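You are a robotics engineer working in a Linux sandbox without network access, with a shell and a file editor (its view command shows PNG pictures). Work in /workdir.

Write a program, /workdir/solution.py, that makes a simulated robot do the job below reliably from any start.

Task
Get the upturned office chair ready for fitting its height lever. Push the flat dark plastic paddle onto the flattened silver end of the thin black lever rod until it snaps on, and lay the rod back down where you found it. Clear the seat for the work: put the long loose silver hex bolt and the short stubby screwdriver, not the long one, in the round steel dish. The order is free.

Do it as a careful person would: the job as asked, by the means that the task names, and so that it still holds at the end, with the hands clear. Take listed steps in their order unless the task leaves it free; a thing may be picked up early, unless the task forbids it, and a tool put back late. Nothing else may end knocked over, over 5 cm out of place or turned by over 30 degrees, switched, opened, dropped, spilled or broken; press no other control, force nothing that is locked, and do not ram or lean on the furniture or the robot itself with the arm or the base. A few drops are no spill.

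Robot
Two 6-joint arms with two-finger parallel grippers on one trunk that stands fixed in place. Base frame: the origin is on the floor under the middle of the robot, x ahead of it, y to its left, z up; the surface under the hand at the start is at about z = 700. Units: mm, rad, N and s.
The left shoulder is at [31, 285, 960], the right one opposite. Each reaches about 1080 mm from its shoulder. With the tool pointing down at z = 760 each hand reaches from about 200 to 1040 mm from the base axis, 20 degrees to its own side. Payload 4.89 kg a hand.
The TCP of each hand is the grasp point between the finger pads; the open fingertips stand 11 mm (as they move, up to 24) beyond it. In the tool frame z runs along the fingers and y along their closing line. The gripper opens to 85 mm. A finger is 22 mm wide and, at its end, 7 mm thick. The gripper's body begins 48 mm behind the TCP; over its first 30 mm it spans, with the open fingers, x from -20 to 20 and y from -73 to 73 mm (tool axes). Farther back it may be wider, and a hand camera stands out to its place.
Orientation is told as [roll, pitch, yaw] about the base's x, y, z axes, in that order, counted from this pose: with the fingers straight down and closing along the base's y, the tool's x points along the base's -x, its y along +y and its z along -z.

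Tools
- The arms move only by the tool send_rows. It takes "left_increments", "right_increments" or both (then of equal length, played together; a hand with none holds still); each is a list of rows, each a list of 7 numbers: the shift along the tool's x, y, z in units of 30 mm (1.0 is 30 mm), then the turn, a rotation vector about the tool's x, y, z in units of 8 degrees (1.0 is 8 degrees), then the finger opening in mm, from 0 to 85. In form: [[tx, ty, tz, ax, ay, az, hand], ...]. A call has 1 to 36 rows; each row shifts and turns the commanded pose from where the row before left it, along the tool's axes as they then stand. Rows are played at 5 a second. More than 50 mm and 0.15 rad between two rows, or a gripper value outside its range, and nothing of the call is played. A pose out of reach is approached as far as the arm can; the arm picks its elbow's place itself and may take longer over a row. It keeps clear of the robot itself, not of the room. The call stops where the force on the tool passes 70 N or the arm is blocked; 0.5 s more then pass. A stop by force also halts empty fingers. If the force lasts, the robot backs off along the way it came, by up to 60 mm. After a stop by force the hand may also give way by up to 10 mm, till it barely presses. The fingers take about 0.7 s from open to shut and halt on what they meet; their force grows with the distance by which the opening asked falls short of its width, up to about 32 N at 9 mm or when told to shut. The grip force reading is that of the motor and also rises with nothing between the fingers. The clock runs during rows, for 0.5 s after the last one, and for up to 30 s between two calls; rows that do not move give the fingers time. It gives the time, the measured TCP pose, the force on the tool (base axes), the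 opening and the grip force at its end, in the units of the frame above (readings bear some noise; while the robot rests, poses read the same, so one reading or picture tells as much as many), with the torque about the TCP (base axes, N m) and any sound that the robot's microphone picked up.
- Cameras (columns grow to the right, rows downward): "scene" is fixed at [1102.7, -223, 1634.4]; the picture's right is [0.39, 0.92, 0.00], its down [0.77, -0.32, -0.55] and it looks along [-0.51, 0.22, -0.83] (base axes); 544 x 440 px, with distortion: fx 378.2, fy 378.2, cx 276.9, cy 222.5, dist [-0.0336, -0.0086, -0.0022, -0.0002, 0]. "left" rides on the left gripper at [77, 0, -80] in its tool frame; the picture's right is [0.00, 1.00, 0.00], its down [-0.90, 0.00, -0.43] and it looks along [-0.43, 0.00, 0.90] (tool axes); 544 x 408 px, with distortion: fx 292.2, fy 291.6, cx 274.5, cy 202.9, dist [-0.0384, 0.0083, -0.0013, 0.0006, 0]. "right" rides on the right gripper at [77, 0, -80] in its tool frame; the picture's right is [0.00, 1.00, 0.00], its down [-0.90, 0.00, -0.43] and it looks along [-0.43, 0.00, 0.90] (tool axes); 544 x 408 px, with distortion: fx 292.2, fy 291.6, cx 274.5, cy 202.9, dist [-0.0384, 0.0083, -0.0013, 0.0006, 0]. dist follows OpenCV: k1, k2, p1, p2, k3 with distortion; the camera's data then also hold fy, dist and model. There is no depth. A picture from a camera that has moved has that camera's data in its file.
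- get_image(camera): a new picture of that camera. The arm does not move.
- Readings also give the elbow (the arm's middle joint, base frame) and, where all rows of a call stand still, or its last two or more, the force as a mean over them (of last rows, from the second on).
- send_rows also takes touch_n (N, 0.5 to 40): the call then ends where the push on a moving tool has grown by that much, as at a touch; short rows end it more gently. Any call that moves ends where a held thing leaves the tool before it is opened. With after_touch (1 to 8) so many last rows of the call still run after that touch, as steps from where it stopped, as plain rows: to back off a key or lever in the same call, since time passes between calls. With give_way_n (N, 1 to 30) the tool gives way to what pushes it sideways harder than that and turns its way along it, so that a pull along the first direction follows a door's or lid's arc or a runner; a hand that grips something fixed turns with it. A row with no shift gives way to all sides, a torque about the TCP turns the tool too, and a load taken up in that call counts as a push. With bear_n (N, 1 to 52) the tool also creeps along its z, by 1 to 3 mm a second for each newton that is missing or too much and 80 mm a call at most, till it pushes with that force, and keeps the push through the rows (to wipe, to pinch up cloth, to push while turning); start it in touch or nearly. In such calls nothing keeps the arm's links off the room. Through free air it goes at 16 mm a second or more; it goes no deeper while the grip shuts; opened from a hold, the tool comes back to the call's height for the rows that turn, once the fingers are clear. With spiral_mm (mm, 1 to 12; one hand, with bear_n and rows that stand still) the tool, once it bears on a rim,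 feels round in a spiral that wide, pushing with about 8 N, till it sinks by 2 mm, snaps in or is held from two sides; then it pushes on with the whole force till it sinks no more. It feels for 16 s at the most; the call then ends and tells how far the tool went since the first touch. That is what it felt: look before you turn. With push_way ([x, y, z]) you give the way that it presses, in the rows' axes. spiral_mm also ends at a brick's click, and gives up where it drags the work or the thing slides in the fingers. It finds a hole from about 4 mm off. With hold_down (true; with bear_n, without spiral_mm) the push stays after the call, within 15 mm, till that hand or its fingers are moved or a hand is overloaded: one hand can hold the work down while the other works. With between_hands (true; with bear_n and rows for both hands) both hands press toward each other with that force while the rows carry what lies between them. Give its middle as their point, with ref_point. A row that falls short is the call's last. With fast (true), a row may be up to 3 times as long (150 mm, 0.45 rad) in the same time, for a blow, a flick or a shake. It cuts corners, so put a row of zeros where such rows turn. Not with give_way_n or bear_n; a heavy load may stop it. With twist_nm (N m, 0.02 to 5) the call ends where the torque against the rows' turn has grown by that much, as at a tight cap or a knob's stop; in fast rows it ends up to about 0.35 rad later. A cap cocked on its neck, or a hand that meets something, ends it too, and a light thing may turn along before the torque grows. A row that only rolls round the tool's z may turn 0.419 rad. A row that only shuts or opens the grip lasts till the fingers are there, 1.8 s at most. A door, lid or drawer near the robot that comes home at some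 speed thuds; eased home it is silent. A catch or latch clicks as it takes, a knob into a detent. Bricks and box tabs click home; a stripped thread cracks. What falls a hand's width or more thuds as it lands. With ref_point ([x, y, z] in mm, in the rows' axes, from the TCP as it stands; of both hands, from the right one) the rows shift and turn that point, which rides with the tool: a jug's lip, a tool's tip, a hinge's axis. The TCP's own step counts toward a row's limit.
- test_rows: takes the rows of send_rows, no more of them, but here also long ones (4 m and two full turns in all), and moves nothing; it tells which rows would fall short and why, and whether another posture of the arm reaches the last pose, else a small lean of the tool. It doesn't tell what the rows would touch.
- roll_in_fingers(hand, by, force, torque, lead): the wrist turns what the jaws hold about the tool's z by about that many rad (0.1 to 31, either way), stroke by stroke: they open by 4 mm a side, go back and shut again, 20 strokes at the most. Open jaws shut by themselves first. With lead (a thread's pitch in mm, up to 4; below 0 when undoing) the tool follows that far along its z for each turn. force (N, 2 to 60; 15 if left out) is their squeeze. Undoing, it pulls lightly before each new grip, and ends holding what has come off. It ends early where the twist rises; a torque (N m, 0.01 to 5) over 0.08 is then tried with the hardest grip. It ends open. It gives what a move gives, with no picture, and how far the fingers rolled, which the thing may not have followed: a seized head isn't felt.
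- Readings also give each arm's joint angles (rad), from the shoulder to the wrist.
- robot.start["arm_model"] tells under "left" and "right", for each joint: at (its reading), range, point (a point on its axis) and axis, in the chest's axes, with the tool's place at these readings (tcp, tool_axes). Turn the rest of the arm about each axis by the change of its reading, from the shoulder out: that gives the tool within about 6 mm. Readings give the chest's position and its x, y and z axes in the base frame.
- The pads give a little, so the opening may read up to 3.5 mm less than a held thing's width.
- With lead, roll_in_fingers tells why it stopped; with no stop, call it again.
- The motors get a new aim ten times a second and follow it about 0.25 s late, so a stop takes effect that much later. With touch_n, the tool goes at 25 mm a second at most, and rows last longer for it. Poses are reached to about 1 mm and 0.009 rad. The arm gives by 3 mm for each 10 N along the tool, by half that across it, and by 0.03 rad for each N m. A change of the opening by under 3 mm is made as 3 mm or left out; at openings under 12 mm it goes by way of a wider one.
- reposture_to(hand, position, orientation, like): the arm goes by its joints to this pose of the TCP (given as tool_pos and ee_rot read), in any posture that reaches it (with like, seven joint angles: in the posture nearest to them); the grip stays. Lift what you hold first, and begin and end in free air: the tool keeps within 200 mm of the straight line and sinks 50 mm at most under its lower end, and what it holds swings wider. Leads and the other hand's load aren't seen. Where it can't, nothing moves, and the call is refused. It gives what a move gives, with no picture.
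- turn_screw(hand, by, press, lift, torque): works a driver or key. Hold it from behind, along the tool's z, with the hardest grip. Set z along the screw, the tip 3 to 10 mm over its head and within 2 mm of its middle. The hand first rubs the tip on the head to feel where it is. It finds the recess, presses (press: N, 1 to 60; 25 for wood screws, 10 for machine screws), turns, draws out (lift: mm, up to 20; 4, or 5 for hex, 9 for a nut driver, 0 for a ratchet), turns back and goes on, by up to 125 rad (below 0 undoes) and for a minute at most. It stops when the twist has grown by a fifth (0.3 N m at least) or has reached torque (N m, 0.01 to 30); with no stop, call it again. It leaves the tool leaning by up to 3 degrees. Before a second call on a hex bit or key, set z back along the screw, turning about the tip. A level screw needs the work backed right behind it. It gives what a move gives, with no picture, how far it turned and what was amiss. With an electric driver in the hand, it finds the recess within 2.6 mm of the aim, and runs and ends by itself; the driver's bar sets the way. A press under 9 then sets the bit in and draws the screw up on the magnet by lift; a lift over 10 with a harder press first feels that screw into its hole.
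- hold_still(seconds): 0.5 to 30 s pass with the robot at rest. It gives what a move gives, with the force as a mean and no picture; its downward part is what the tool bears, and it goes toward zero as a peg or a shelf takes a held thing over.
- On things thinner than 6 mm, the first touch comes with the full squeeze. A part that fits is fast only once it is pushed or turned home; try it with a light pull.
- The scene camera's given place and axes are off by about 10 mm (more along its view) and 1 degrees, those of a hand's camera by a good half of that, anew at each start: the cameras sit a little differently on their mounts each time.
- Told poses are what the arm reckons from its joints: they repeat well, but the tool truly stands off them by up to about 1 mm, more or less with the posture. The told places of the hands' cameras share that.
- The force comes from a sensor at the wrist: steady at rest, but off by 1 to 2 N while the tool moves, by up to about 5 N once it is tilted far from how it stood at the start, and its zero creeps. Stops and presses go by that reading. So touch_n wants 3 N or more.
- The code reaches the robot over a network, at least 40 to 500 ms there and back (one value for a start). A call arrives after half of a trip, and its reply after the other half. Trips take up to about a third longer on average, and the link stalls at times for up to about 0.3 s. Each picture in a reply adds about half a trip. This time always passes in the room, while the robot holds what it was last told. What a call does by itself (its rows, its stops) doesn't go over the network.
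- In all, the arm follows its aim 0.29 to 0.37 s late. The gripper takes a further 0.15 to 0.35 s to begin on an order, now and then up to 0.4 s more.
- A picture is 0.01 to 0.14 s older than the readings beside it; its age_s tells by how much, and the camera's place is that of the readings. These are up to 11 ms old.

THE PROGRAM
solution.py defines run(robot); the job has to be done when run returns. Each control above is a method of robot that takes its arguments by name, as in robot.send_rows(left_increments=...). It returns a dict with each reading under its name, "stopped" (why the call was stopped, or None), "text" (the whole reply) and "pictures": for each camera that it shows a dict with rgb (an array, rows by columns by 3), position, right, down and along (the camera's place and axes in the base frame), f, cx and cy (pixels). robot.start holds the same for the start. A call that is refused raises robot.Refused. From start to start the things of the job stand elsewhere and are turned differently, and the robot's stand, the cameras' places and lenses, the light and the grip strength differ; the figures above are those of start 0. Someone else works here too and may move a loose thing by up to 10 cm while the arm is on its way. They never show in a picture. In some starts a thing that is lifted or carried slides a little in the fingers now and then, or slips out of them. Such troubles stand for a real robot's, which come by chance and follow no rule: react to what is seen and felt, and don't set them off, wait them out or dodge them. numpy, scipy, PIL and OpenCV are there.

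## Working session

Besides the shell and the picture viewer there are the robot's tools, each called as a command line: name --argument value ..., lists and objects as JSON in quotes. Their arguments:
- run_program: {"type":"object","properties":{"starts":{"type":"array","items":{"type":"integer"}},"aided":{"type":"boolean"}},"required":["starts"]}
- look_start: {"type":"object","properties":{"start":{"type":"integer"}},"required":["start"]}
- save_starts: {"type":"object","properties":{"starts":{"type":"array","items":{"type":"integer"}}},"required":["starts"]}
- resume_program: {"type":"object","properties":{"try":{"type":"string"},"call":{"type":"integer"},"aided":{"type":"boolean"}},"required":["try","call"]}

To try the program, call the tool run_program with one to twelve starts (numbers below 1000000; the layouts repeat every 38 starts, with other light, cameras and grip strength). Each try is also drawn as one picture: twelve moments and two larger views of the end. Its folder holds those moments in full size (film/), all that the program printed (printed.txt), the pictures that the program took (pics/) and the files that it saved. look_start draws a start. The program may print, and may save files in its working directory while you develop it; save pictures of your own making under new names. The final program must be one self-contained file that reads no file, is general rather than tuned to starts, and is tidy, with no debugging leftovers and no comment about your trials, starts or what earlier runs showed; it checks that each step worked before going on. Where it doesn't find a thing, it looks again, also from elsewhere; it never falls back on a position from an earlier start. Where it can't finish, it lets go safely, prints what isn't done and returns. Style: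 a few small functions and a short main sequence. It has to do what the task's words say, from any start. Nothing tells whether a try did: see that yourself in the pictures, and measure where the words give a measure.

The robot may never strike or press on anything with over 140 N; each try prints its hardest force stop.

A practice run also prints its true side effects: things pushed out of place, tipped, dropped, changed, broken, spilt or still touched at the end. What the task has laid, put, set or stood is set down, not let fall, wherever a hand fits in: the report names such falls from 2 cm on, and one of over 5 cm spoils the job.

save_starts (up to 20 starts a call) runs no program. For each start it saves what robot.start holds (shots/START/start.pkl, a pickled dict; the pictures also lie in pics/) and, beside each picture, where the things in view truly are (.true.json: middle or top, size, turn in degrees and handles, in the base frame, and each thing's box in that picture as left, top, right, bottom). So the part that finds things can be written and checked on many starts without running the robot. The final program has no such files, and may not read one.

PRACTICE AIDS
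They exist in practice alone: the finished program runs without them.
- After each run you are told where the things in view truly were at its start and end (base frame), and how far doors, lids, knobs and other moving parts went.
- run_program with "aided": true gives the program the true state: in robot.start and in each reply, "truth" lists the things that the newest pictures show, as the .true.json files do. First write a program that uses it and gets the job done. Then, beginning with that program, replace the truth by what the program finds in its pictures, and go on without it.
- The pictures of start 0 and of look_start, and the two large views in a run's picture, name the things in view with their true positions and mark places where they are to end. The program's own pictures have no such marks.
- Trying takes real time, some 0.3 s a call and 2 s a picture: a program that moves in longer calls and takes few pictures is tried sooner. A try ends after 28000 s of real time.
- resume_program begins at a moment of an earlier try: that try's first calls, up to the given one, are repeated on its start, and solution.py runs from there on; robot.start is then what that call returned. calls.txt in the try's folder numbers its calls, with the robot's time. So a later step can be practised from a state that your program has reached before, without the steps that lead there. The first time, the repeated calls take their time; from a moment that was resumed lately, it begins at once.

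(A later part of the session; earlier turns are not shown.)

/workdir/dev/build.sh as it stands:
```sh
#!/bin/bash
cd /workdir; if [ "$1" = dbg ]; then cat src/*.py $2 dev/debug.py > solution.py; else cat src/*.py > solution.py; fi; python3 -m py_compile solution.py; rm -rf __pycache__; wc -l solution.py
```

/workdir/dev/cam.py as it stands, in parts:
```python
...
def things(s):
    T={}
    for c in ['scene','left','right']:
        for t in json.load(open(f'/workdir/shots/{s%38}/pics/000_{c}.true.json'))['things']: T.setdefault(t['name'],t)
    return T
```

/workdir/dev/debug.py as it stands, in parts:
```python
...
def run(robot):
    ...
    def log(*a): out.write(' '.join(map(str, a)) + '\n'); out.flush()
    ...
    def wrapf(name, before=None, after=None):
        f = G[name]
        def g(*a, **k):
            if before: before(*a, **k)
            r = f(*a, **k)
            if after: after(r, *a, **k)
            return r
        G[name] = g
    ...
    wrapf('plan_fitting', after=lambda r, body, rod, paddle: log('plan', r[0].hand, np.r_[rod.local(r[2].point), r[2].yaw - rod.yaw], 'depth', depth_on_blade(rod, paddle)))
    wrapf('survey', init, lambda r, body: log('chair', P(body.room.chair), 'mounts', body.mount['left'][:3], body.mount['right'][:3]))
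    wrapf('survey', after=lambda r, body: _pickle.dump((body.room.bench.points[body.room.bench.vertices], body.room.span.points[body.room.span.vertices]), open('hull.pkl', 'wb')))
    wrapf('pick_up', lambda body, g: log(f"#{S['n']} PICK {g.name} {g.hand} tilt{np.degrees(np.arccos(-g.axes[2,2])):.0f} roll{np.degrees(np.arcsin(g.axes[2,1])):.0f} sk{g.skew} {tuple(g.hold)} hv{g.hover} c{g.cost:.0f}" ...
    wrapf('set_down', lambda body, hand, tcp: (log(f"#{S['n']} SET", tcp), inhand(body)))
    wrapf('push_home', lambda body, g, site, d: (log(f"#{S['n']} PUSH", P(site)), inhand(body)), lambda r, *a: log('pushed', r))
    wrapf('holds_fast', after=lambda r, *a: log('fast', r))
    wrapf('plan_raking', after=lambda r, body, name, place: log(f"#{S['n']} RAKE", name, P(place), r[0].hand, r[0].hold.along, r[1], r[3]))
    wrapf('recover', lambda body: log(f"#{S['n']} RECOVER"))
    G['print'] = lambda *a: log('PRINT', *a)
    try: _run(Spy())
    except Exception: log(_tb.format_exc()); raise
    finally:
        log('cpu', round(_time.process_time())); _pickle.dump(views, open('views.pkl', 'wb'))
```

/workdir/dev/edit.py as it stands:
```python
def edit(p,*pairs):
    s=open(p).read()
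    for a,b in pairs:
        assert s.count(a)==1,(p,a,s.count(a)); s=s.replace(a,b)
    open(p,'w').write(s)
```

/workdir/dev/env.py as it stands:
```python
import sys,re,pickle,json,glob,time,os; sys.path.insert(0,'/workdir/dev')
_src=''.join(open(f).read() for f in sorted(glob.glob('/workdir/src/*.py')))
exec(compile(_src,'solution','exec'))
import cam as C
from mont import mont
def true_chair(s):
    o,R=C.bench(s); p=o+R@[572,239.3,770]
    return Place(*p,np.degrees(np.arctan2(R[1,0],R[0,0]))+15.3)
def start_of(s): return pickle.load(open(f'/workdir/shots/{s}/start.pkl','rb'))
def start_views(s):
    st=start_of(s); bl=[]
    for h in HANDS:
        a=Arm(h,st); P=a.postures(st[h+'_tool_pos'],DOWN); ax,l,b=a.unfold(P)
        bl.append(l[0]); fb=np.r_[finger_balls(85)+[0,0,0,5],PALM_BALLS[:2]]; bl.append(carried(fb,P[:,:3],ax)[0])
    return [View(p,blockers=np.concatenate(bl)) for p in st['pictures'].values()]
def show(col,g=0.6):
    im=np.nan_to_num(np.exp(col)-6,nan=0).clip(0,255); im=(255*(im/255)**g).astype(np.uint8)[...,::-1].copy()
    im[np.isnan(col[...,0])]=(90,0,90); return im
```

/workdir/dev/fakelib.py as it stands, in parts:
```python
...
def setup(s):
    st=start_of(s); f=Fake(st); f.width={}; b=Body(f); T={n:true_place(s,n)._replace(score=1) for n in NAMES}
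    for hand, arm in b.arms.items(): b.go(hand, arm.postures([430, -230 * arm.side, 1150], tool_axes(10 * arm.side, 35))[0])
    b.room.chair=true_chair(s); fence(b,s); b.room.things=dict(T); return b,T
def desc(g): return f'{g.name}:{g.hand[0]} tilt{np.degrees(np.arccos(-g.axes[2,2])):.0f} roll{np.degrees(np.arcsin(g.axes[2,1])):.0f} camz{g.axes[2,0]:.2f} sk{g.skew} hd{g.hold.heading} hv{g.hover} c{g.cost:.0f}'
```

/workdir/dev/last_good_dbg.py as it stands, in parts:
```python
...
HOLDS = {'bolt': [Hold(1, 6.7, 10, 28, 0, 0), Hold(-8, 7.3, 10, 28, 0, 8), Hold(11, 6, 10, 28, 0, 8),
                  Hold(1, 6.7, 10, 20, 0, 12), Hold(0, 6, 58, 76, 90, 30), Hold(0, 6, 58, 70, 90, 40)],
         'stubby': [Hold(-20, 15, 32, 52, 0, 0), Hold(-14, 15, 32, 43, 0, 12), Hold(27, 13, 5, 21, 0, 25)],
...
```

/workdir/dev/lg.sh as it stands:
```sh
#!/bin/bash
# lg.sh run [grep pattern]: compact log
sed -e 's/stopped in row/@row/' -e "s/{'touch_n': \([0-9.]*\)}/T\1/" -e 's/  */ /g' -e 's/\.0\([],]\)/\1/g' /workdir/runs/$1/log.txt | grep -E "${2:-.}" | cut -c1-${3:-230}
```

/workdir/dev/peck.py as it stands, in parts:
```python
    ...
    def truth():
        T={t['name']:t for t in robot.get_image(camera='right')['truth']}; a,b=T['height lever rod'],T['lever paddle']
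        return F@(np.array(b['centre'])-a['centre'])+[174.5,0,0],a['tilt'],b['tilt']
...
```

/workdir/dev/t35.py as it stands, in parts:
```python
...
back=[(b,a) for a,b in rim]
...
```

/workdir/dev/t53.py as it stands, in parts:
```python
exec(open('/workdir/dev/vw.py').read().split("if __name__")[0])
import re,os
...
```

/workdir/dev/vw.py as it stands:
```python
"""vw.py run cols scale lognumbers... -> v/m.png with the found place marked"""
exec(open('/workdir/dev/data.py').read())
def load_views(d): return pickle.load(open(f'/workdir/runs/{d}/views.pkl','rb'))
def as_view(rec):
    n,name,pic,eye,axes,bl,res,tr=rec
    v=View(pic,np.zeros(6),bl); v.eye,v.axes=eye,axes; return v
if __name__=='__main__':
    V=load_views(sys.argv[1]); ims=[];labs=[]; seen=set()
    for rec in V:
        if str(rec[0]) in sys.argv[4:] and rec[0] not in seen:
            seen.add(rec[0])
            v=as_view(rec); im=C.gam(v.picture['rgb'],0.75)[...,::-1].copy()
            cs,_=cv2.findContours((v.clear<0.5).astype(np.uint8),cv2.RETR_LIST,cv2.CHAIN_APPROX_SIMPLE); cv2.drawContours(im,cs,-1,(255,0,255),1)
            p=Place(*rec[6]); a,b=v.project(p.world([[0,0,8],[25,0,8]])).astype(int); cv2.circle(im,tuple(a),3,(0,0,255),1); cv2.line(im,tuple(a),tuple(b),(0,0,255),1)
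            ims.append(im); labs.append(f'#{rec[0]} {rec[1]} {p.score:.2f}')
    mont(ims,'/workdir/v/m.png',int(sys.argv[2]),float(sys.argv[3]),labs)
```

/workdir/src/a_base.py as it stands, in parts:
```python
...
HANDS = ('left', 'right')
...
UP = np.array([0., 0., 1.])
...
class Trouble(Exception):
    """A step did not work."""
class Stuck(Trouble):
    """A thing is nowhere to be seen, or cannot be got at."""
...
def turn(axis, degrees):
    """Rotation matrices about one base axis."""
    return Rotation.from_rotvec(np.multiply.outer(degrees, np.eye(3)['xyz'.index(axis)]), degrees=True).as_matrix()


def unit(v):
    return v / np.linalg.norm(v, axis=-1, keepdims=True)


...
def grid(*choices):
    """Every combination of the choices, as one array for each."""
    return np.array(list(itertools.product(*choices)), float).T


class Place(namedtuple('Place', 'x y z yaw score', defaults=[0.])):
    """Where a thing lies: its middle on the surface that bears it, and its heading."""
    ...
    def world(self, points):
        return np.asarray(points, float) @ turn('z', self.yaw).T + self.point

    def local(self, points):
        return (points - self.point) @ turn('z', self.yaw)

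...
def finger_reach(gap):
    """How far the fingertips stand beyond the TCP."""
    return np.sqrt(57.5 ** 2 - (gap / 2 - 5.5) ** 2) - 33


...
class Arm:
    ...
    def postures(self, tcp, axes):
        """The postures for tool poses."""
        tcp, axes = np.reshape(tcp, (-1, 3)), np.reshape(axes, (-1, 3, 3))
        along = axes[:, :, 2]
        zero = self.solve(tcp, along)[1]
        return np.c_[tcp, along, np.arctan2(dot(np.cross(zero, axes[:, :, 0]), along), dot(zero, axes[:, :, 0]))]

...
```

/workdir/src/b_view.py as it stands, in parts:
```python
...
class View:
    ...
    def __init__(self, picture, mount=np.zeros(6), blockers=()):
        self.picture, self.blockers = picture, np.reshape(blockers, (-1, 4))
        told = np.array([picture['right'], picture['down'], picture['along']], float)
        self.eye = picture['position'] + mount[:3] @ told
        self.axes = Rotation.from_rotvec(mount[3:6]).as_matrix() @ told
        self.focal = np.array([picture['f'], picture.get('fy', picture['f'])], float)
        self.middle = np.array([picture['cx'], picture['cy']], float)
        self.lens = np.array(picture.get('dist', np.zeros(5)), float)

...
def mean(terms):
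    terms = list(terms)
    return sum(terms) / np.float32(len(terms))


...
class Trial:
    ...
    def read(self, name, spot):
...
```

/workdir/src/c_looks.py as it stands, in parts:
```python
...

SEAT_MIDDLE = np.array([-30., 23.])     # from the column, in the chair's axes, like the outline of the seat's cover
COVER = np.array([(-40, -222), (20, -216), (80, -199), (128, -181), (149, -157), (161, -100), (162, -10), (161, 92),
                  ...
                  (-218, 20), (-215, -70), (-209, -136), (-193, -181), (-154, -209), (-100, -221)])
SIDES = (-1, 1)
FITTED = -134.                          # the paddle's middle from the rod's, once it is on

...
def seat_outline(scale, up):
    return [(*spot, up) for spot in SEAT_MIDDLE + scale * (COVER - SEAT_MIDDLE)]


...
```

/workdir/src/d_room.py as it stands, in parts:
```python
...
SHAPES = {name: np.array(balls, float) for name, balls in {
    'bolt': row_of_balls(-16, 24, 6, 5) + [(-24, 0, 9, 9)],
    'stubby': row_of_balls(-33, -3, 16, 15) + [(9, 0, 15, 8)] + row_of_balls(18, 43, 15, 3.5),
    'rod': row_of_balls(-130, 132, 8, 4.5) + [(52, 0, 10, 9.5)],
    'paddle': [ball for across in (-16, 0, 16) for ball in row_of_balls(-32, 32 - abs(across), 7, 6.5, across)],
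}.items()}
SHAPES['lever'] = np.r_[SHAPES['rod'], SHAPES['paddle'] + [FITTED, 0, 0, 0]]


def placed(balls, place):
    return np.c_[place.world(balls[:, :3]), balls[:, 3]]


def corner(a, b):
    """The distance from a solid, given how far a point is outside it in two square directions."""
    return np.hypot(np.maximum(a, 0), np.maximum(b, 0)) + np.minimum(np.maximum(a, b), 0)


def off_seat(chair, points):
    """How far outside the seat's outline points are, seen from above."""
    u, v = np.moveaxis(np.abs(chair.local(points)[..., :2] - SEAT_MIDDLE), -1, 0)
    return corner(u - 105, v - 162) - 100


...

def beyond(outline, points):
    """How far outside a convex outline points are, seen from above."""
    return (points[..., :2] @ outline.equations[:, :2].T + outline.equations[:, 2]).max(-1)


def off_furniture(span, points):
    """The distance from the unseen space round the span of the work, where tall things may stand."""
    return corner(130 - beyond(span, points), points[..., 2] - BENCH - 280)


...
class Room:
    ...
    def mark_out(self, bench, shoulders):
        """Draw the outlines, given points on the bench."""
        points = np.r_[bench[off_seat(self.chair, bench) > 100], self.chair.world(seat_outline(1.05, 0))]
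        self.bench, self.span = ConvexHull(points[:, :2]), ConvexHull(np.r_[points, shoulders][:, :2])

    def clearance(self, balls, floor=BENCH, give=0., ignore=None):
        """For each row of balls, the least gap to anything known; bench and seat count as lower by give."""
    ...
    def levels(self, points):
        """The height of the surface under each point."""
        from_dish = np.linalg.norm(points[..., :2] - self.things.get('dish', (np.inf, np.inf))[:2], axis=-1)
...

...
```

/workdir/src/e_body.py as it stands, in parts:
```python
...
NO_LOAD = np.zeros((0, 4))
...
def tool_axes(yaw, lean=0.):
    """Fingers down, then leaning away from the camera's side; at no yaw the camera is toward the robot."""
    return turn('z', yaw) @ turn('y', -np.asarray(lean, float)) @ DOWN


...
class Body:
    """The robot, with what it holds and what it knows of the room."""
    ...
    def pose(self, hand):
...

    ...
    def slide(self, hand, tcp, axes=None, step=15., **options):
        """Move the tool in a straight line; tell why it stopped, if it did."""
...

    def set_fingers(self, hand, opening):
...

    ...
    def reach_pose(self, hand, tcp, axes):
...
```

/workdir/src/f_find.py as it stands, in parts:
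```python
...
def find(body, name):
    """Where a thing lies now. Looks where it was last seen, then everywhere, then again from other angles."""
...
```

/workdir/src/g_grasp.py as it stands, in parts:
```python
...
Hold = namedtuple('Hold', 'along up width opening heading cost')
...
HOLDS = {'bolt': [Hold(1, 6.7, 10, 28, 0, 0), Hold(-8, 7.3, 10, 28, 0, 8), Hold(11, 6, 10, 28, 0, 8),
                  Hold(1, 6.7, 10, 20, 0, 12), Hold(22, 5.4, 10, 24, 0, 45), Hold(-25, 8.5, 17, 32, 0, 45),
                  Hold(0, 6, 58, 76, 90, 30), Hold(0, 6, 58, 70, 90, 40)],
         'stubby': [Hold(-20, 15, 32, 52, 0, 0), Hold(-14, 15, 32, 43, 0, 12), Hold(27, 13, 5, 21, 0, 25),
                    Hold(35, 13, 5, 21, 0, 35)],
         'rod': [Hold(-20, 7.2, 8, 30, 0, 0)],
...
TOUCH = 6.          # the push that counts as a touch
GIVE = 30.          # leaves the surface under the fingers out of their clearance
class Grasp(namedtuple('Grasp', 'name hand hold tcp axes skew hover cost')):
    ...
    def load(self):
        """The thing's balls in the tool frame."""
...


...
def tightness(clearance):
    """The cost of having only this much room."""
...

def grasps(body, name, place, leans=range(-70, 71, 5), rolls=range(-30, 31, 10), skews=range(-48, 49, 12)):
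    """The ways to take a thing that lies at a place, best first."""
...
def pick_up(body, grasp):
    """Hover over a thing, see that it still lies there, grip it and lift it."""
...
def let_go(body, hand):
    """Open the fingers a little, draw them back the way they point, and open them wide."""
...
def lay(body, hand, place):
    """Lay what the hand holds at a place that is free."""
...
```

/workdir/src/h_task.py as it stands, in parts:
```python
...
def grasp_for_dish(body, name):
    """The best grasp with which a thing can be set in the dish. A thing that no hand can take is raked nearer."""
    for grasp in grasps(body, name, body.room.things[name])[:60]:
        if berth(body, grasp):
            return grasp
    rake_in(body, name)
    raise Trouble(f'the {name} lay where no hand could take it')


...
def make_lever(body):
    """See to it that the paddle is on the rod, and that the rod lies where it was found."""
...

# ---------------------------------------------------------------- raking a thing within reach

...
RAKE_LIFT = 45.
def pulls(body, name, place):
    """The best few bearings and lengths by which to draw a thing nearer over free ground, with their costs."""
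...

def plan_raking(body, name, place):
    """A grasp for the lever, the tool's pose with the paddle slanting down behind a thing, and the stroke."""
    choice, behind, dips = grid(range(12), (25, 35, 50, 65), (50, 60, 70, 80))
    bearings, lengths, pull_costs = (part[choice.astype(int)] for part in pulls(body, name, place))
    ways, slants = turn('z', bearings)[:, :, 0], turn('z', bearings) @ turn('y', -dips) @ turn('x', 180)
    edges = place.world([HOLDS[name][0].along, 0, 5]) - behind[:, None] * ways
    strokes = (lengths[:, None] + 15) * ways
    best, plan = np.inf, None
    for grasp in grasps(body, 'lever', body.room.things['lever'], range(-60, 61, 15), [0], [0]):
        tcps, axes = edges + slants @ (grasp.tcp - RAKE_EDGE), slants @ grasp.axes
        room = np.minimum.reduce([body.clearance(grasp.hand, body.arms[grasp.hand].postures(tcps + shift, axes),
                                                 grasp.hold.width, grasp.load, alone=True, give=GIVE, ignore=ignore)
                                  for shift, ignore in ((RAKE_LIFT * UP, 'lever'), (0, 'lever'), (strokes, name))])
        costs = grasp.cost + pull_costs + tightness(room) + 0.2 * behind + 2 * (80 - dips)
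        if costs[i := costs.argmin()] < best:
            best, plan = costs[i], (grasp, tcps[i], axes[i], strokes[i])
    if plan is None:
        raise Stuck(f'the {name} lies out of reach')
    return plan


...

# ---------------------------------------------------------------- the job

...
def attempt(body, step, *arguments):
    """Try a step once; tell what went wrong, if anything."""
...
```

```bash
cd /workdir; cp -r src /tmp/src_031; python3 - <<'E'
exec(open('dev/edit.py').read())
edit('src/d_room.py',('''def off_seat(chair, points):
    """How far outside the seat's outline points are, seen from above."""
    u, v = np.moveaxis(np.abs(chair.local(points)[..., :2] - SEAT_MIDDLE), -1, 0)
    return corner(u - 105, v - 162) - 100
''','''def beyond(outline, points):
    """How far outside a convex outline points are, seen from above."""
    return (points[..., :2] @ outline.equations[:, :2].T + outline.equations[:, 2]).max(-1)


def off_seat(chair, points):
    return beyond(SEAT_SIDE, chair.local(points))
'''),('''def beyond(outline, points):
    """How far outside a convex outline points are, seen from above."""
    return (points[..., :2] @ outline.equations[:, :2].T + outline.equations[:, 2]).max(-1)


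def off_furniture''','def off_furniture'),
("SHAPES['lever'] = np.r_[SHAPES['rod'], SHAPES['paddle'] + [FITTED, 0, 0, 0]]\n","SHAPES['lever'] = np.r_[SHAPES['rod'], SHAPES['paddle'] + [FITTED, 0, 0, 0]]\nSEAT_SIDE = ConvexHull(np.array(seat_outline(1.085, 0))[:, :2])\n"))
E
cat > dev/t54.py <<'E'
exec(open('/workdir/dev/data.py').read())
rows=np.load('/tmp/sil.npy'); ch=Place(0,0,770,0)
out=[]
for i in range(72):
    R=rows[(rows[:,0]==i)&(abs(rows[:,2]-0.05)<0.15)]
    if len(R)>3:
        r=np.median(R[:,1]); t=np.radians(i*5)
        out.append(f'{i*5}:{off_seat(ch,np.r_[SEAT_MIDDLE+r*np.array([np.cos(t),np.sin(t)]),770]):.0f}')
print(' '.join(out))
E
python3 dev/t54.py; cat dev/fakelib.py
```

```text
75:-4 80:1 85:-7 90:-5 95:-4 100:-6 105:-1 110:-0 115:-0 120:3 125:11 130:16 135:15 140:1 145:4 150:2 155:2 160:2 165:0 170:0 175:0 180:-1 185:-1 190:-1 195:-1 200:-0 205:-1 210:-1 215:-1 220:-3 225:-4 230:-7 235:-7 240:-10 245:-9 250:-7 255:-7 260:-5 265:-4 270:-3 275:-3 280:-5 285:-9 290:-9
"""kinematic stand-in with true perception, for planning checks"""
exec(open('/workdir/dev/data.py').read())
class Fake:
    Refused=RuntimeError
    def __init__(s,st):
        s.start=st; s.now={k:v for k,v in st.items() if k not in('pictures',)}; s.n=0; s.rows=0; s.body=None; s.worst=99
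    def hold_still(s,**k): return s.now
    def send_rows(s,**k):
        s.n+=1; s.now=dict(s.now); s.now['stopped']=None; s.now['text']=''
        for h in HANDS:
            rows=k.get(h+'_increments')
            if not rows: continue
            p=np.array(s.now[h+'_tool_pos'],float); R=Rotation.from_euler('xyz',s.now[h+'_ee_rot']).as_matrix()@DOWN
            for r in rows:
                r=np.array(r); assert np.linalg.norm(r[:3])*30<=50 and np.radians(np.linalg.norm(r[3:6])*8)<=0.15
                p=p+R@r[:3]*30; R=R@Rotation.from_rotvec(r[3:6]*8,degrees=True).as_matrix(); s.rows+=1
            s.now[h+'_tool_pos']=p; s.now[h+'_ee_rot']=Rotation.from_matrix(R@DOWN.T).as_euler('xyz')
            if rows[-1][6]>0: s.now[h+'_finger_gap']=rows[-1][6]
            else: s.now[h+'_finger_gap']=s.width[h]
        return s.now
def fence(b,s):
    o,R=C.bench(s); b.room.mark_out(np.array([(-80,510,700),(-80,-60,700),(100,-350,700),(550,-350,700),(200,510,700)])@R.T+o,[a.base for a in b.arms.values()])
def simulate(s,moved=None,verbose=True):
    st=start_of(s); f=Fake(st); f.width={}; b=Body(f); T={n:true_place(s,n)._replace(score=1) for n in NAMES}
    if moved: T.update(moved)
    G=globals(); notes=[]
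    b.look=lambda cam:True
    G['sight']=lambda room,view,name,c,r,l=None:T[name]; G['still_lies']=lambda *a:True
    orig=G.setdefault('_orig',{k:G[k] for k in('pick_up','set_down','plan_fitting')})
    def pk(body,g):
        f.width[g.hand]=g.hold.width; z=g.axes[:,2]
        notes.append(f'{g.name}:{g.hand[0]} tilt{np.degrees(np.arccos(-z[2])):.0f} roll{np.degrees(np.arcsin(g.axes[2,1])):.0f} sk{g.skew} hd{g.hold.heading} hv{g.hover} c{g.cost:.0f}')
        orig['pick_up'](body,g)
    def sd(body,hand,tcp):
        n=body.held[hand].name; body.laid.add(n); body.slide(hand,tcp); let_go(body,hand); T[n]=body.room.things[n]._replace(score=1); return True
    def pf(body,r,p):
        a,c,site=orig['plan_fitting'](body,r,p); notes.append('site'+str(np.r_[r.local(site.point),site.yaw-r.yaw].round())); return a,c,site
    def ph(body,g,site,d): body.slide(g.hand,*fitting_pose(g,site,SOCKET)); return True
    G.update(pick_up=pk,set_down=sd,plan_fitting=pf,push_home=ph,holds_fast=lambda *a:True)
    for hand, arm in b.arms.items(): b.go(hand, arm.postures([430, -230 * arm.side, 1150], tool_axes(10 * arm.side, 35))[0])
    b.room.chair=true_chair(s); fence(b,s); b.room.things=dict(T); t0=time.time()
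    for step,a in ((into_dish,['bolt']),(into_dish,['stubby']),(make_lever,[])):
        try: step(b,*a)
        except Trouble as e:
            notes.append('FAIL '+str(e))
            try: recover(b)
            except Trouble as e: notes.append('FAIL2 '+str(e))
    try:
        for h in HANDS: b.park(h)
    except Trouble as e: notes.append('FAIL '+str(e))
    if verbose: print(s,' | '.join(notes),f'{f.n}c {f.rows}r {time.time()-t0:.0f}s',flush=True)
    return notes

def setup(s):
    st=start_of(s); f=Fake(st); f.width={}; b=Body(f); T={n:true_place(s,n)._replace(score=1) for n in NAMES}
    for hand, arm in b.arms.items(): b.go(hand, arm.postures([430, -230 * arm.side, 1150], tool_axes(10 * arm.side, 35))[0])
    b.room.chair=true_chair(s); fence(b,s); b.room.things=dict(T); return b,T
def desc(g): return f'{g.name}:{g.hand[0]} tilt{np.degrees(np.arccos(-g.axes[2,2])):.0f} roll{np.degrees(np.arcsin(g.axes[2,1])):.0f} camz{g.axes[2,0]:.2f} sk{g.skew} hd{g.hold.heading} hv{g.hover} c{g.cost:.0f}'
```

```bash
cd /workdir; python3 - <<'E'
import numpy as np
P={0:208,25:228,45:272,60:278,90:261,112:272,127:284,136:284,145:260,160:223,180:206,205:223,222:258,235:277,250:272,270:263,295:275,315:274,335:232}
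print([(int(round(-30+r*np.cos(np.radians(t)))),int(round(23+r*np.sin(np.radians(t))))) for t,r in P.items()])
exec(open('dev/edit.py').read())
edit('src/d_room.py',("SEAT_SIDE = ConvexHull(np.array(seat_outline(1.085, 0))[:, :2])\n",
"""SEAT_SIDE = ConvexHull([(180, 120), (162, 215), (109, 264), (-30, 284), (-132, 275), (-201, 250), (-234, 220),
                        (-243, 172), (-232, -71), (-222, -150), (-189, -204), (-123, -233), (-30, -240), (86, -226),
                        (164, -171), (180, -75)])
"""))
E
python3 dev/t54.py
```

```text
[(178, 23), (177, 119), (162, 215), (109, 264), (-30, 284), (-132, 275), (-201, 250), (-234, 220), (-243, 172), (-240, 99), (-236, 23), (-232, -71), (-222, -150), (-189, -204), (-123, -233), (-30, -240), (86, -226), (164, -171), (180, -75)]
75:8 80:12 85:-0 90:-2 95:1 100:1 105:2 110:-1 115:-0 120:1 125:-2 130:-1 135:-2 140:-2 145:-3 150:-3 155:-2 160:-2 165:-3 170:-3 175:-2 180:-3 185:-3 190:-2 195:-2 200:-1 205:-2 210:-1 215:0 220:-1 225:1 230:3 235:-2 240:1 245:1 250:-2 255:-0 260:1 265:0 270:-1 275:-1 280:-2 285:-8 290:-12
```

```bash
cd /workdir; python3 - <<'E'
exec(open('dev/edit.py').read())
s=open('src/d_room.py').read(); i=s.index('SEAT_SIDE = '); j=s.index('])\n',i)+3
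side=s[i:j]; open('src/d_room.py','w').write(s[:i]+s[j:])
edit('src/c_looks.py',("# from the column, in the chair's axes, like the outline of the seat's cover","# from the column, in the chair's axes, like the two outlines below"),("SIDES = (-1, 1)\n",side+"SIDES = (-1, 1)\n"))
edit('src/g_grasp.py',("""                  Hold(1, 6.7, 10, 20, 0, 12), Hold(22, 5.4, 10, 24, 0, 45), Hold(-25, 8.5, 17, 32, 0, 45),
                  Hold(0, 6, 58, 76, 90, 30), Hold(0, 6, 58, 70, 90, 40)],""","""                  Hold(1, 6.7, 10, 20, 0, 12), Hold(0, 6, 58, 76, 90, 30), Hold(0, 6, 58, 70, 90, 40)],"""))
edit('src/h_task.py',('''def plan_raking(body''','''def plan_nudge(body, name, place):
    """A hand, its pose with the shut fingertips on a thing, and the stroke; None if no hand can do that."""
    bearings, lengths, pull_costs = pulls(body, name, place)
    stroke = lengths[0] * turn('z', bearings[0])[:, 0]
    spot, yaws, leans = grid(range(len(SHAPES[name])), range(-180, 180, 15), range(-45, 46, 15))
    balls, axes = placed(SHAPES[name], place)[spot.astype(int)], tool_axes(yaws, leans)
    tips = finger_reach(0) * axes[:, :, 2] - 9 * np.sign(axes[:, 2, :1].round(3)) * axes[:, :, 0]
    tcps = balls[:, :3] + balls[:, 3:] * UP - tips - 2 * unit(stroke)
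    room = np.array([np.minimum.reduce([body.clearance(hand, body.arms[hand].postures(tcps + shift, axes), 0., NO_LOAD,
                                                       alone=True, give=GIVE, ignore=name)
                                        for shift in (-RAKE_LIFT * axes[:, :, 2], 0, stroke)]) for hand in HANDS])
    costs = pull_costs[0] + tightness(room) + np.abs(leans)
    side, i = np.unravel_index(costs.argmin(), costs.shape)
    return (HANDS[side], tcps[i], axes[i], stroke) if np.isfinite(costs.min()) else None


def nudge(body, name, hand, tcp, axes, stroke):
    """Press the shut fingertips on a thing and draw it into the open."""
    if not body.reach_pose(hand, tcp - RAKE_LIFT * axes[:, 2], axes):
        raise Trouble(f'no clear way to the {name}')
    body.set_fingers(hand, 0)
    body.slide(hand, tcp + 12 * axes[:, 2], step=2.5, touch_n=TOUCH)
    body.slide(hand, body.aim[hand][0] + stroke, step=4.)
    body.slide(hand, body.aim[hand][0] + 12 * UP)
    let_go(body, hand)


def plan_raking(body'''))
E
cat > dev/t55.py <<'E'
exec(open('/workdir/dev/fakelib.py').read())
b,T=setup(140%38); print(b.room.chair)
for p in (Place(927,47,700,-152),Place(926,45,700,27),Place(942,44,700,-145)):
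    b.room.things['bolt']=p
    print(off_seat(b.room.chair,p.world([[-29,0,0],[0,0,0],[29,0,0]])),[desc(g) for g in grasps(b,'bolt',p)[:1]])
    print(pulls(b,'bolt',p)); t=time.time(); r=plan_nudge(b,'bolt',p); print(r,time.time()-t)
    if r: print(p.local(r[1]+finger_reach(0)*r[2][:,2]))
E
python3 dev/t55.py
```

```text
Place(x=np.float64(1041.675731576646), y=np.float64(-242.2544261007643), z=np.float64(770.0), yaw=np.float64(-29.7), score=0.0)
[-5.2   4.06 15.5 ] []
(array([ 135.,  150., -180., -165.,   75.,   60.,  135.,  120.,   90.,  105.,  150.,  165.]), array([40., 40., 70., 70., 70., 70., 70., 70., 70., 70., 70., 70.]), array([4.  , 5.81, 7.  , 7.  , 7.  , 7.  , 7.  , 7.  , 7.  , 7.  , 7.  , 7.  ]))
('left', array([897.89,  28.93, 734.5 ]), array([[ 0.61,  0.5 ,  0.61],
       [ 0.35, -0.87,  0.35],
       [ 0.71,  0.  , -0.71]]), array([-28.28,  28.28,   0.  ])) 0.7373197078704834
[17.06  1.69 17.36]
[15.89  3.53 -7.42] []
(array([ 150.,  120.,  135.,  165., -180., -165.,   90.,   75.,  150.,  105.,  135.,  120.]), array([40., 40., 40., 40., 70., 70., 70., 70., 70., 70., 70., 70.]), array([4.  , 4.  , 4.  , 6.27, 7.  , 7.  , 7.  , 7.  , 7.  , 7.  , 7.  , 7.  ]))
('left', array([897.02,  27.72, 741.5 ]), array([[ 0.61,  0.5 ,  0.61],
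       [ 0.35, -0.87,  0.35],
       [ 0.71,  0.  , -0.71]]), array([-34.64,  20.  ,   0.  ])) 0.6491093635559082
[-16.56  -1.34  24.36]
[-8.04 -9.32 -1.97] []
(array([ 120.,  135.,  165.,  150.,   90.,  105.,   75., -180.,   75., -165.,  105.,   90.]), array([ 70.,  70.,  70.,  70.,  70.,  70.,  70., 100., 100., 100., 100., 100.]), array([ 7.,  7.,  7.,  7.,  7.,  7.,  7., 10., 10., 10., 10., 10.]))
None 0.719681978225708
```

```bash
cd /workdir; python3 - <<'E'
s=open('src/h_task.py').read()
i=s.index('# ---------------------------------------------------------------- raking'); j=s.index('# ---------------------------------------------------------------- the job')
new='''# ---------------------------------------------------------------- drawing out a thing that no hand can take

RAKE_EDGE = np.array([FITTED - 38.5, 0., 1.])       # the paddle's outer end, on the lever
HANDY = 1000.                                       # how near to a shoulder a thing is easy to take
ALOFT = 45.                                         # how far above the ground a stroke begins and ends


def pulls(body, name, place):
    """The best few bearings and lengths by which to draw a thing nearer over free ground, with their costs."""
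    bearings, lengths = grid(range(-180, 180, 15), (40, 70, 100, 130))
    ways = turn('z', bearings)[:, :, 0]
    midway, there, further = (placed(SHAPES[name], place) + np.c_[ways * far[:, None], 0 * far][:, None]
                              for far in (lengths / 2, lengths, lengths + 35))
    free = (body.room.levels(further[..., :3]) == place.z).all(1)
    free &= body.room.clearance(midway, give=GIVE, ignore=name) > 3
    far = np.min([np.linalg.norm(there[..., :3].mean(1) - arm.base, axis=1) for arm in body.arms.values()], 0)
    costs = (np.maximum(far - HANDY, 0) + 0.1 * lengths + np.where(free, 0, np.inf)
             + tightness(body.room.clearance(there, give=GIVE, ignore=name) - 12))
    best = np.argsort(costs)[:12]
    return bearings[best], lengths[best], costs[best]


def sweep(body, hand, name, tcp, axes, stroke, rise):
    """Feel down to a pose, rise a little, and make the stroke that draws a thing along."""
    if not body.reach_pose(hand, tcp + ALOFT * UP, axes):
        raise Trouble(f'no clear way to the {name}')
    body.slide(hand, tcp - 12 * UP, step=1.5, touch_n=TOUCH / 2)
    body.slide(hand, body.aim[hand][0] + rise * UP)
    body.slide(hand, body.aim[hand][0] + stroke, step=4., touch_n=TOUCH)
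    place = body.room.things[name]
    body.room.things[name] = Place(*place.point + stroke - 15 * unit(stroke), place.yaw)
    body.slide(hand, body.aim[hand][0] + ALOFT * UP - 10 * unit(stroke), step=8.)


def nudge(body, name):
    """Draw a thing into the open under the shut fingertips; False if no hand gets there."""
    place = body.room.things[name]
    bearings, lengths, pull_costs = pulls(body, name, place)
    stroke = lengths[0] * turn('z', bearings[0])[:, 0]
    spot, yaws, leans = grid(range(len(SHAPES[name])), range(-180, 180, 15), range(-45, 46, 15))
    balls, axes = placed(SHAPES[name], place)[spot.astype(int)], tool_axes(yaws, leans)
    tips = finger_reach(0) * axes[:, :, 2] - 9 * np.sign(axes[:, 2, :1].round(3)) * axes[:, :, 0]
    tcps = balls[:, :3] + balls[:, 3:] * UP - tips - 2 * unit(stroke)
    room = [np.minimum.reduce([body.clearance(hand, body.arms[hand].postures(tcps + shift, axes), 0., NO_LOAD,
                                              alone=True, give=GIVE, ignore=name)
                               for shift in (ALOFT * UP, 0, stroke)]) for hand in HANDS]
    costs = pull_costs[0] + tightness(np.array(room) + 4) + np.abs(leans)
    side, i = np.unravel_index(costs.argmin(), costs.shape)
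    if np.isinf(costs[side, i]):
        return False
    body.set_fingers(HANDS[side], 0)
    sweep(body, HANDS[side], name, tcps[i], axes[i], stroke, -1)
    return True


def plan_raking(body, name, place):
    """A grasp for the lever, the tool's pose with the paddle slanting down behind a thing, and the stroke."""
    choice, behind, dips = grid(range(12), (25, 35, 50, 65), (50, 60, 70, 80))
    bearings, lengths, pull_costs = (part[choice.astype(int)] for part in pulls(body, name, place))
    ways, slants = turn('z', bearings)[:, :, 0], turn('z', bearings) @ turn('y', -dips) @ turn('x', 180)
    edges = place.world([HOLDS[name][0].along, 0, 5]) - behind[:, None] * ways
    strokes = (lengths[:, None] + 15) * ways
    best, plan = np.inf, None
    for grasp in grasps(body, 'lever', body.room.things['lever'], range(-60, 61, 15), [0], [0]):
        tcps, axes = edges + slants @ (grasp.tcp - RAKE_EDGE), slants @ grasp.axes
        room = np.minimum.reduce([body.clearance(grasp.hand, body.arms[grasp.hand].postures(tcps + shift, axes),
                                                 grasp.hold.width, grasp.load, alone=True, give=GIVE, ignore=ignore)
                                  for shift, ignore in ((ALOFT * UP, 'lever'), (0, 'lever'), (strokes, name))])
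        costs = grasp.cost + pull_costs + tightness(room) + 0.2 * behind + 2 * (80 - dips)
        if costs[i := costs.argmin()] < best:
            best, plan = costs[i], (grasp, tcps[i], axes[i], strokes[i])
    if plan is None:
        raise Stuck(f'the {name} lies out of reach')
    return plan


def rake_in(body, name):
    """Draw a thing nearer with the finished lever, and lay the lever back."""
    make_lever(body)
    grasp, *course = plan_raking(body, name, find(body, name))
    pick_up(body, grasp)
    sweep(body, grasp.hand, name, *course, 3.5)
    lay(body, grasp.hand, body.found['rod'])


'''
open('src/h_task.py','w').write(s[:i]+new+s[j:])
exec(open('dev/edit.py').read())
edit('src/h_task.py',("    rake_in(body, name)\n    raise","    if not nudge(body, name):\n        rake_in(body, name)\n    raise"),("A thing that no hand can take is raked nearer.","One that no hand can take is drawn out."))
edit('dev/debug.py',("    wrapf('recover'","    wrapf('sweep', lambda body, hand, name, tcp, axes, stroke, rise: log(f\"#{S['n']} SWEEP\", hand, name, tcp, axes[:, 2] * 10, stroke, rise), lambda r, body, *a: log('swept', body.now['left_force'], body.now['right_force']))\n    wrapf('recover'"))
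E
cat > dev/only_bolt.py <<'E'


def run(robot):
    body = Body(robot)
    body.room.chair = Place(1040.3, -244, 770, -29.8)
    body.mount = {'left': np.array(MOUNTS[0]), 'right': np.array(MOUNTS[1])}
    bench = np.array(BENCHPTS)
    body.room.mark_out(np.c_[bench, 0 * bench[:, 0] + 700], [arm.base for arm in body.arms.values()])
    body.room.things['dish'] = Place(764, 322, 700, 0)
    body.room.things['bolt'] = Place(927, 47, 700, 0)
    body.room.things['lever'] = Place(464.6, -5, 700, -45)
    body.found['rod'] = body.room.things['lever']
    for _ in range(5):
        if attempt(body, into_dish, 'bolt') is None:
            break
E
python3 - <<'E'
exec(open('/workdir/dev/vw.py').read().split("if __name__")[0])
V=load_views('031_start140'); M={}
import json
for r in V:
    pic=r[2]; told=np.array([pic['right'],pic['down'],pic['along']],float)
    m=np.r_[(r[3]-pic['position'])@told.T, Rotation.from_matrix(r[4]@told.T).as_rotvec()]
    M['left' if m[2]>-5 else 'right']=m.round(5).tolist()
h=pickle.load(open('/workdir/runs/031_start140/hull.pkl','rb'))[0]
s=open('/workdir/dev/only_bolt.py').read().replace('MOUNTS[0]',str(M['left'])).replace('MOUNTS[1]',str(M['right'])).replace('BENCHPTS',str(h.round().tolist()))
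open('/workdir/dev/only_bolt.py','w').write(s); print(M)
E
dev/build.sh dbg dev/only_bolt.py
```

```text
{'right': [-1.23926, -3.06476, -9.8396, -0.00163, -0.0134, -0.00165], 'left': [-4.86872, 1.7112, -0.59004, 0.01166, -0.01556, -0.00419]}
1591 solution.py
```

resume_program --try "029_start140" --call 204 --aided true

```text
start 140: the program ran to its end; ended at 821 s after 103 calls; force stops 0; side effects: none; picture: runs/032_start140/film.png
truly, at the start (base frame, mm): height lever rod middle [468.0, -8.0, 708.0], turned -135.0 degrees; hex bolt middle [1026.0, -40.0, 779.0], turned -102.0 degrees; steel parts dish middle [763.0, 322.0, 721.0], turned 42.0 degrees; stubby screwdriver middle [980.0, -403.0, 786.0], turned -33.0 degrees; worn castor middle [755.0, -293.0, 1229.0], turned -135.0 degrees; worn castor wheel middle [753.0, -296.0, 1245.0], turned to -0.0 degrees (shut 0.0, open 360.0); gas lift column middle [1042.0, -243.0, 1090.0], slid to 69.2 (shut 0.0, open 100.0); five-star base middle [1042.0, -243.0, 1168.0], turned to -0.0 degrees (shut 0.0, open 360.0); cross-head screwdriver middle [678.0, -457.0, 711.0], turned -67.0 degrees; third castor wheel middle [905.0, -4.0, 1245.0], turned to -0.0 degrees (shut 0.0, open 360.0); castor middle [907.0, -1.0, 1229.0], turned -135.0 degrees; near right plate screw middle [929.0, -288.0, 767.0], turned -120.0 degrees; castor middle [986.0, -528.0, 1229.0], turned -135.0 degrees; first castor wheel middle [983.0, -531.0, 1245.0], turned to -0.0 degrees (shut 0.0, open 360.0); gas lift socket middle [1056.0, -217.0, 849.0], turned to -0.0 degrees (shut 0.0, open 12.0); sponge middle [414.0, -357.0, 716.0]
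truly, at the end (base frame, mm): height lever rod middle [464.0, -4.0, 708.0], turned -135.0 degrees; hex bolt middle [927.0, 47.0, 709.0], turned -152.0 degrees; steel parts dish middle [763.0, 322.0, 721.0], turned 42.0 degrees; stubby screwdriver middle [980.0, -403.0, 786.0], turned -33.0 degrees; near left plate screw middle [1027.0, -114.0, 767.0], turned -120.0 degrees; tilt tension knob middle [1084.0, -168.0, 864.0], turned to 720.0 degrees (shut 0.0, open 2160.0); keeper tab washer middle [996.0, -233.0, 789.0], turned to -0.0 degrees (shut 0.0, open 180.0); upturned chair seat middle [1025.0, -206.0, 735.0], turned -120.0 degrees; gas lift socket middle [1056.0, -217.0, 849.0], turned to -0.0 degrees (shut 0.0, open 12.0); tilt mechanism middle [1044.0, -238.0, 793.0], turned -120.0 degrees; spray bottle trigger middle [161.0, -608.0, 925.0], turned to -0.0 degrees (shut 0.0, open 20.0); far left plate screw middle [1159.0, -189.0, 767.0], turned -119.0 degrees; castor middle [907.0, -1.0, 1229.0], turned -135.0 degrees; third castor wheel middle [905.0, -4.0, 1245.0], turned to -0.0 degrees (shut 0.0, open 360.0); worn castor wheel middle [753.0, -296.0, 1245.0], turned to 0.0 degrees (shut 0.0, open 360.0); gas lift column middle [1042.0, -243.0, 1090.0], slid to 69.4 (shut 0.0, open 100.0)
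truly, parts that move: worn castor wheel turns from 0 (shut) to 360 (open) degrees: -0 at the start, -0 to -0 on the way, 0 at the end; gas lift column slides from 0 (shut) to 100 (open) mm: 69.2 at the start, 69.2 to 69.4 on the way, 69.4 at the end; five-star base turns from 0 (shut) to 360 (open) degrees: -0 at the start, -0 to -0 on the way, -0 at the end; third castor wheel turns from 0 (shut) to 360 (open) degrees: -0 at the start, -0 to -0 on the way, -0 at the end; first castor wheel turns from 0 (shut) to 360 (open) degrees: -0 at the start, -0 to -0 on the way, -0 at the end; gas lift socket turns from 0 (shut) to 12 (open) degrees: -0 at the start, -0 to -0 on the way, -0 at the end; spray bottle trigger turns from 0 (shut) to 20 (open) degrees: -0 at the start, -0 to -0 on the way, -0 at the end; tool drawer slides from 0 (shut) to 330 (open) mm: 0 at the start, 0 to 0 on the way, 0 at the end
```

```bash
cd /workdir; dev/lg.sh 032_start140 'sight bolt r130|PICK|PRINT|gap|RAKE|SET|SWEEP|swept|Error|File' 190 | head -70
```

```text
 #6 sight bolt r130 (926.6,44.3,700 y26.1 s0.83) true [927, 47, 709] y-152.0 tilt0
 #7 t562 right 3r [ 379.1 -459.8 1180.2] F [-0.2 0.7 0.8] gap 0.0 20.8 
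#7 SWEEP right bolt [908. 34.8 743.7] [ 1.3 2.2 -9.7] [-34.6 20. 0. ] -1
 #9 t575 right 28r [905.9 35. 786.6] F [-0.6 0.6 0. ] gap 0.0 21.0 
 #10 t580 right 36r T3.0 [907.4 33.6 755.9] F [-0.6 -0.4 1. ] gap 0.0 21.4 @row 23 (right hand): TOUCH
 #11 t581 right 1r [907.5 33.5 755.9] F [-0.6 -0.3 2.6] gap 0.0 21.3 
 #12 t584 right 11r T6.0 [873.4 52.7 755. ] F [0.3 0. 0.3] gap 0.0 21.1 
 #13 t586 right 6r [881.8 47.7 799.6] F [-0.3 -0.3 -0.4] gap 0.0 21.5 
swept [-0.1, -0.1, -0.4] [-0.3, -0.3, -0.4]
PRINT Trouble: the bolt lay where no hand could take it.
 #24 sight bolt r130 (927.8,47,700 y-148.3 s0.67) true [927, 47, 709] y-152.0 tilt0
 #28 sight bolt r130 (926.5,44.7,700 y26.9 s0.85) true [927, 47, 709] y-152.0 tilt0
 #29 t628 right 3r [ 381.5 -460. 1180.7] F [0.2 0.2 0.4] gap 0.0 23.6 
#29 SWEEP right bolt [908. 34.9 743.7] [ 1.3 2.2 -9.7] [-34.6 20. 0. ] -1
 #31 t640 right 30r [908.5 34.4 787.9] F [-0.7 -0.1 0. ] gap 0.0 23.2 
 #32 t644 right 36r T3.0 [908.4 34.5 766.4] F [-0.6 0.5 0.5] gap 0.0 23.5 @row 18 (right hand): TOUCH
 #33 t646 right 1r [908.3 34.8 765.7] F [-0.2 0.3 0. ] gap 0.0 24.0 
 #34 t648 right 11r T6.0 [874. 54.3 765.3] F [ 0.2 -0.4 0.2] gap 0.0 23.0 
 #35 t650 right 6r [882.4 48.5 810.6] F [ 0.4 -0.3 -0.2] gap 0.0 23.6 
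swept [0.1, -0.4, -0.4] [0.4, -0.3, -0.2]
PRINT Trouble: the bolt lay where no hand could take it.
 #47 sight bolt r130 (927.5,46.8,700 y-148.5 s0.71) true [927, 47, 709] y-152.0 tilt0
 #51 sight bolt r130 (926.7,44.5,700 y26.5 s0.85) true [927, 47, 709] y-152.0 tilt0
 #52 t692 left 3r [911. 60.2 799.9] F [-0.4 -0.3 -2.2] gap 0.0 23.7 
#52 SWEEP left bolt [908.7 34.5 743.7] [ 1.8 1.8 -9.7] [-34.6 20. 0. ] -1
 #53 t697 left 17r [906.5 33.3 789.1] F [ 0.5 -0.2 -0.9] gap 0.0 23.4 
 #54 t702 left 36r T3.0 [907.2 34.5 758.9] F [-0.1 0. -0.6] gap 0.0 23.8 @row 23 (left hand): TOUCH
 #55 t703 left 1r [907.1 34.4 758.1] F [-0.4 0.2 -0.1] gap 0.0 23.3 
 #56 t706 left 11r T6.0 [873.6 54.2 757.5] F [ 0.7 -0.1 -1.2] gap 0.0 23.5 
 #57 t708 left 6r [882. 49.2 802.7] F [ 0.6 -0.5 -1. ] gap 0.0 23.4 
swept [0.6, -0.5, -1] [0.5, -0.3, 0.2]
PRINT Trouble: the bolt lay where no hand could take it.
 #67 sight bolt r130 (927.9,47,700 y-148.3 s0.80) true [927, 47, 709] y-152.0 tilt0
 #71 sight bolt r130 (926.5,44.6,700 y27.9 s0.82) true [927, 47, 709] y-152.0 tilt0
 #72 t737 right 3r [ 379.5 -462.4 1176.8] F [ 0.8 -0.2 0.1] gap 0.0 23.6 
#72 SWEEP right bolt [907.5 33.7 743.7] [ 1.3 2.2 -9.7] [-20. 34.6 0. ] -1
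 #74 t749 right 29r [906.9 33.9 788. ] F [-0.5 0. 0. ] gap 0.0 22.6 
 #75 t754 right 36r T3.0 [907.1 33.6 755.3] F [-0.9 -0.7 1.4] gap 0.0 23.4 @row 24 (right hand): TOUCH
 #76 t756 right 1r [907.2 33.6 755.4] F [-0.5 -0.8 2.9] gap 0.0 23.4 
 #77 t758 right 11r T6.0 [887.5 68.2 754.1] F [-0.7 -1. -0.1] gap 0.0 23.7 
 #78 t760 right 6r [893. 59. 799.2] F [ 0. 0. -0.5] gap 0.0 23.7 
swept [0, 0.7, -1.2] [0, 0, -0.5]
PRINT Trouble: the bolt lay where no hand could take it.
 #89 sight bolt r130 (927.9,47.8,700 y-150.0 s0.75) true [927, 47, 709] y-152.0 tilt0
 #93 sight bolt r130 (926.7,44.5,700 y26.5 s0.84) true [927, 47, 709] y-152.0 tilt0
 #94 t798 left 3r [912.3 63.5 798.7] F [ 0.4 -0.2 -2.6] gap 0.0 23.6 
#94 SWEEP left bolt [908.6 34.6 743.7] [ 1.8 1.8 -9.7] [-34.6 20. 0. ] -1
 #95 t802 left 17r [907.6 35.6 787.4] F [ 0.5 -0.3 -1.1] gap 0.0 23.6 
 #96 t808 left 36r T3.0 [907.9 35.8 755.3] F [ 0.2 0.1 -1. ] gap 0.0 23.5 @row 24 (left hand): TOUCH
 #97 t809 left 1r [908. 35.5 754.4] F [-0.4 0.3 -0.2] gap 0.0 23.7 
 #98 t812 left 11r T6.0 [873.1 55.6 753.7] F [ 0.9 -0.4 -1.1] gap 0.0 23.5 
 #99 t814 left 6r [881.8 50.5 799.1] F [ 0.3 0. -1.5] gap 0.0 23.7 
swept [0.3, 0, -1.5] [0.8, 0.1, -0.1]
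PRINT Trouble: the bolt lay where no hand could take it.
```

```bash
cd /workdir; cp dev/only_bolt.py dev/nudge_x.py; python3 - <<'E'
s=open('/workdir/dev/nudge_x.py').read(); i=s.index('    for _ in range(5)')
s=s[:i]+'''    def truth(tag):
        for cam in ('left', 'scene'):
            t = [t for t in robot.get_image(camera=cam)['truth'] if t['name'] == 'hex bolt']
            if t: break
        print(tag, t and (t[0]['centre'], t[0].get('yaw')), body.now['left_force'], body.pose('left')[0])
    out = np.array([-0.868, 0.497, 0]); hand = 'left'
    body.set_fingers(hand, 0)
    axes = tool_axes(-30, 10)
    tcp = np.array([901.4, 33.4, 710]) - finger_reach(0) * axes[:, 2]
    print(body.clearance(hand, body.arms[hand].postures(tcp, axes), 0., NO_LOAD, alone=True, give=GIVE, ignore='bolt'))
    print(body.reach_pose(hand, tcp + 45 * UP + 5 * out, axes))
    body.slide(hand, tcp + 45 * UP)
    truth('before')
    body.slide(hand, tcp - 12 * UP, step=1.5, touch_n=4)
    truth('touch')
    body.slide(hand, body.aim[hand][0] - 1 * UP)
    truth('press')
    way = np.array([-1, 0.1, 0])
    for k in range(4):
        body.slide(hand, body.aim[hand][0] + 10 * way, step=4.)
        truth('drag')
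    body.slide(hand, body.aim[hand][0] + 60 * UP)
    truth('end')
'''
open('/workdir/dev/nudge_x.py','w').write(s)
E
dev/build.sh dbg dev/nudge_x.py
```

```text
1611 solution.py
```

resume_program --try "029_start140" --call 204 --aided true

```text
start 140: the program ran to its end; ended at 573 s after 18 calls; force stops 0; side effects: none; picture: runs/033_start140/film.png
truly, at the start (base frame, mm): height lever rod middle [468.0, -8.0, 708.0], turned -135.0 degrees; hex bolt middle [1026.0, -40.0, 779.0], turned -102.0 degrees; steel parts dish middle [763.0, 322.0, 721.0], turned 42.0 degrees; stubby screwdriver middle [980.0, -403.0, 786.0], turned -33.0 degrees; worn castor middle [755.0, -293.0, 1229.0], turned -135.0 degrees; worn castor wheel middle [753.0, -296.0, 1245.0], turned to -0.0 degrees (shut 0.0, open 360.0); gas lift column middle [1042.0, -243.0, 1090.0], slid to 69.2 (shut 0.0, open 100.0); five-star base middle [1042.0, -243.0, 1168.0], turned to -0.0 degrees (shut 0.0, open 360.0); cross-head screwdriver middle [678.0, -457.0, 711.0], turned -67.0 degrees; third castor wheel middle [905.0, -4.0, 1245.0], turned to -0.0 degrees (shut 0.0, open 360.0); castor middle [907.0, -1.0, 1229.0], turned -135.0 degrees; near right plate screw middle [929.0, -288.0, 767.0], turned -120.0 degrees; castor middle [986.0, -528.0, 1229.0], turned -135.0 degrees; first castor wheel middle [983.0, -531.0, 1245.0], turned to -0.0 degrees (shut 0.0, open 360.0); gas lift socket middle [1056.0, -217.0, 849.0], turned to -0.0 degrees (shut 0.0, open 12.0); sponge middle [414.0, -357.0, 716.0]
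truly, at the end (base frame, mm): height lever rod middle [464.0, -4.0, 708.0], turned -135.0 degrees; hex bolt middle [927.0, 46.0, 709.0], turned -152.0 degrees; steel parts dish middle [763.0, 322.0, 721.0], turned 42.0 degrees; stubby screwdriver middle [980.0, -403.0, 786.0], turned -33.0 degrees; upturned chair seat middle [1025.0, -206.0, 735.0], turned -119.0 degrees; tilt tension knob middle [1084.0, -168.0, 864.0], turned to 720.0 degrees (shut 0.0, open 2160.0); tilt mechanism middle [1044.0, -238.0, 793.0], turned -119.0 degrees; gas lift socket middle [1056.0, -217.0, 849.0], turned to -0.0 degrees (shut 0.0, open 12.0); spray bottle trigger middle [161.0, -608.0, 925.0], turned to -0.0 degrees (shut 0.0, open 20.0); worn castor wheel middle [753.0, -296.0, 1245.0], turned to 0.0 degrees (shut 0.0, open 360.0); worn castor middle [755.0, -293.0, 1229.0], turned -135.0 degrees; tool box lid middle [776.0, 1.0, 355.0], turned to -0.0 degrees (shut 0.0, open 105.0)
truly, parts that move: worn castor wheel turns from 0 (shut) to 360 (open) degrees: -0 at the start, -0 to -0 on the way, 0 at the end; gas lift column slides from 0 (shut) to 100 (open) mm: 69.2 at the start, 69.2 to 69.4 on the way, 69.4 at the end; five-star base turns from 0 (shut) to 360 (open) degrees: -0 at the start, -0 to -0 on the way, -0 at the end; third castor wheel turns from 0 (shut) to 360 (open) degrees: -0 at the start, -0 to -0 on the way, -0 at the end; first castor wheel turns from 0 (shut) to 360 (open) degrees: -0 at the start, -0 to -0 on the way, -0 at the end; gas lift socket turns from 0 (shut) to 12 (open) degrees: -0 at the start, -0 to -0 on the way, -0 at the end; spray bottle trigger turns from 0 (shut) to 20 (open) degrees: -0 at the start, -0 to -0 on the way, -0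 at the end; tilt tension knob turns from 0 (shut) to 2160 (open) degrees: 720 at the start, 720 to 720 on the way, 720 at the end
```

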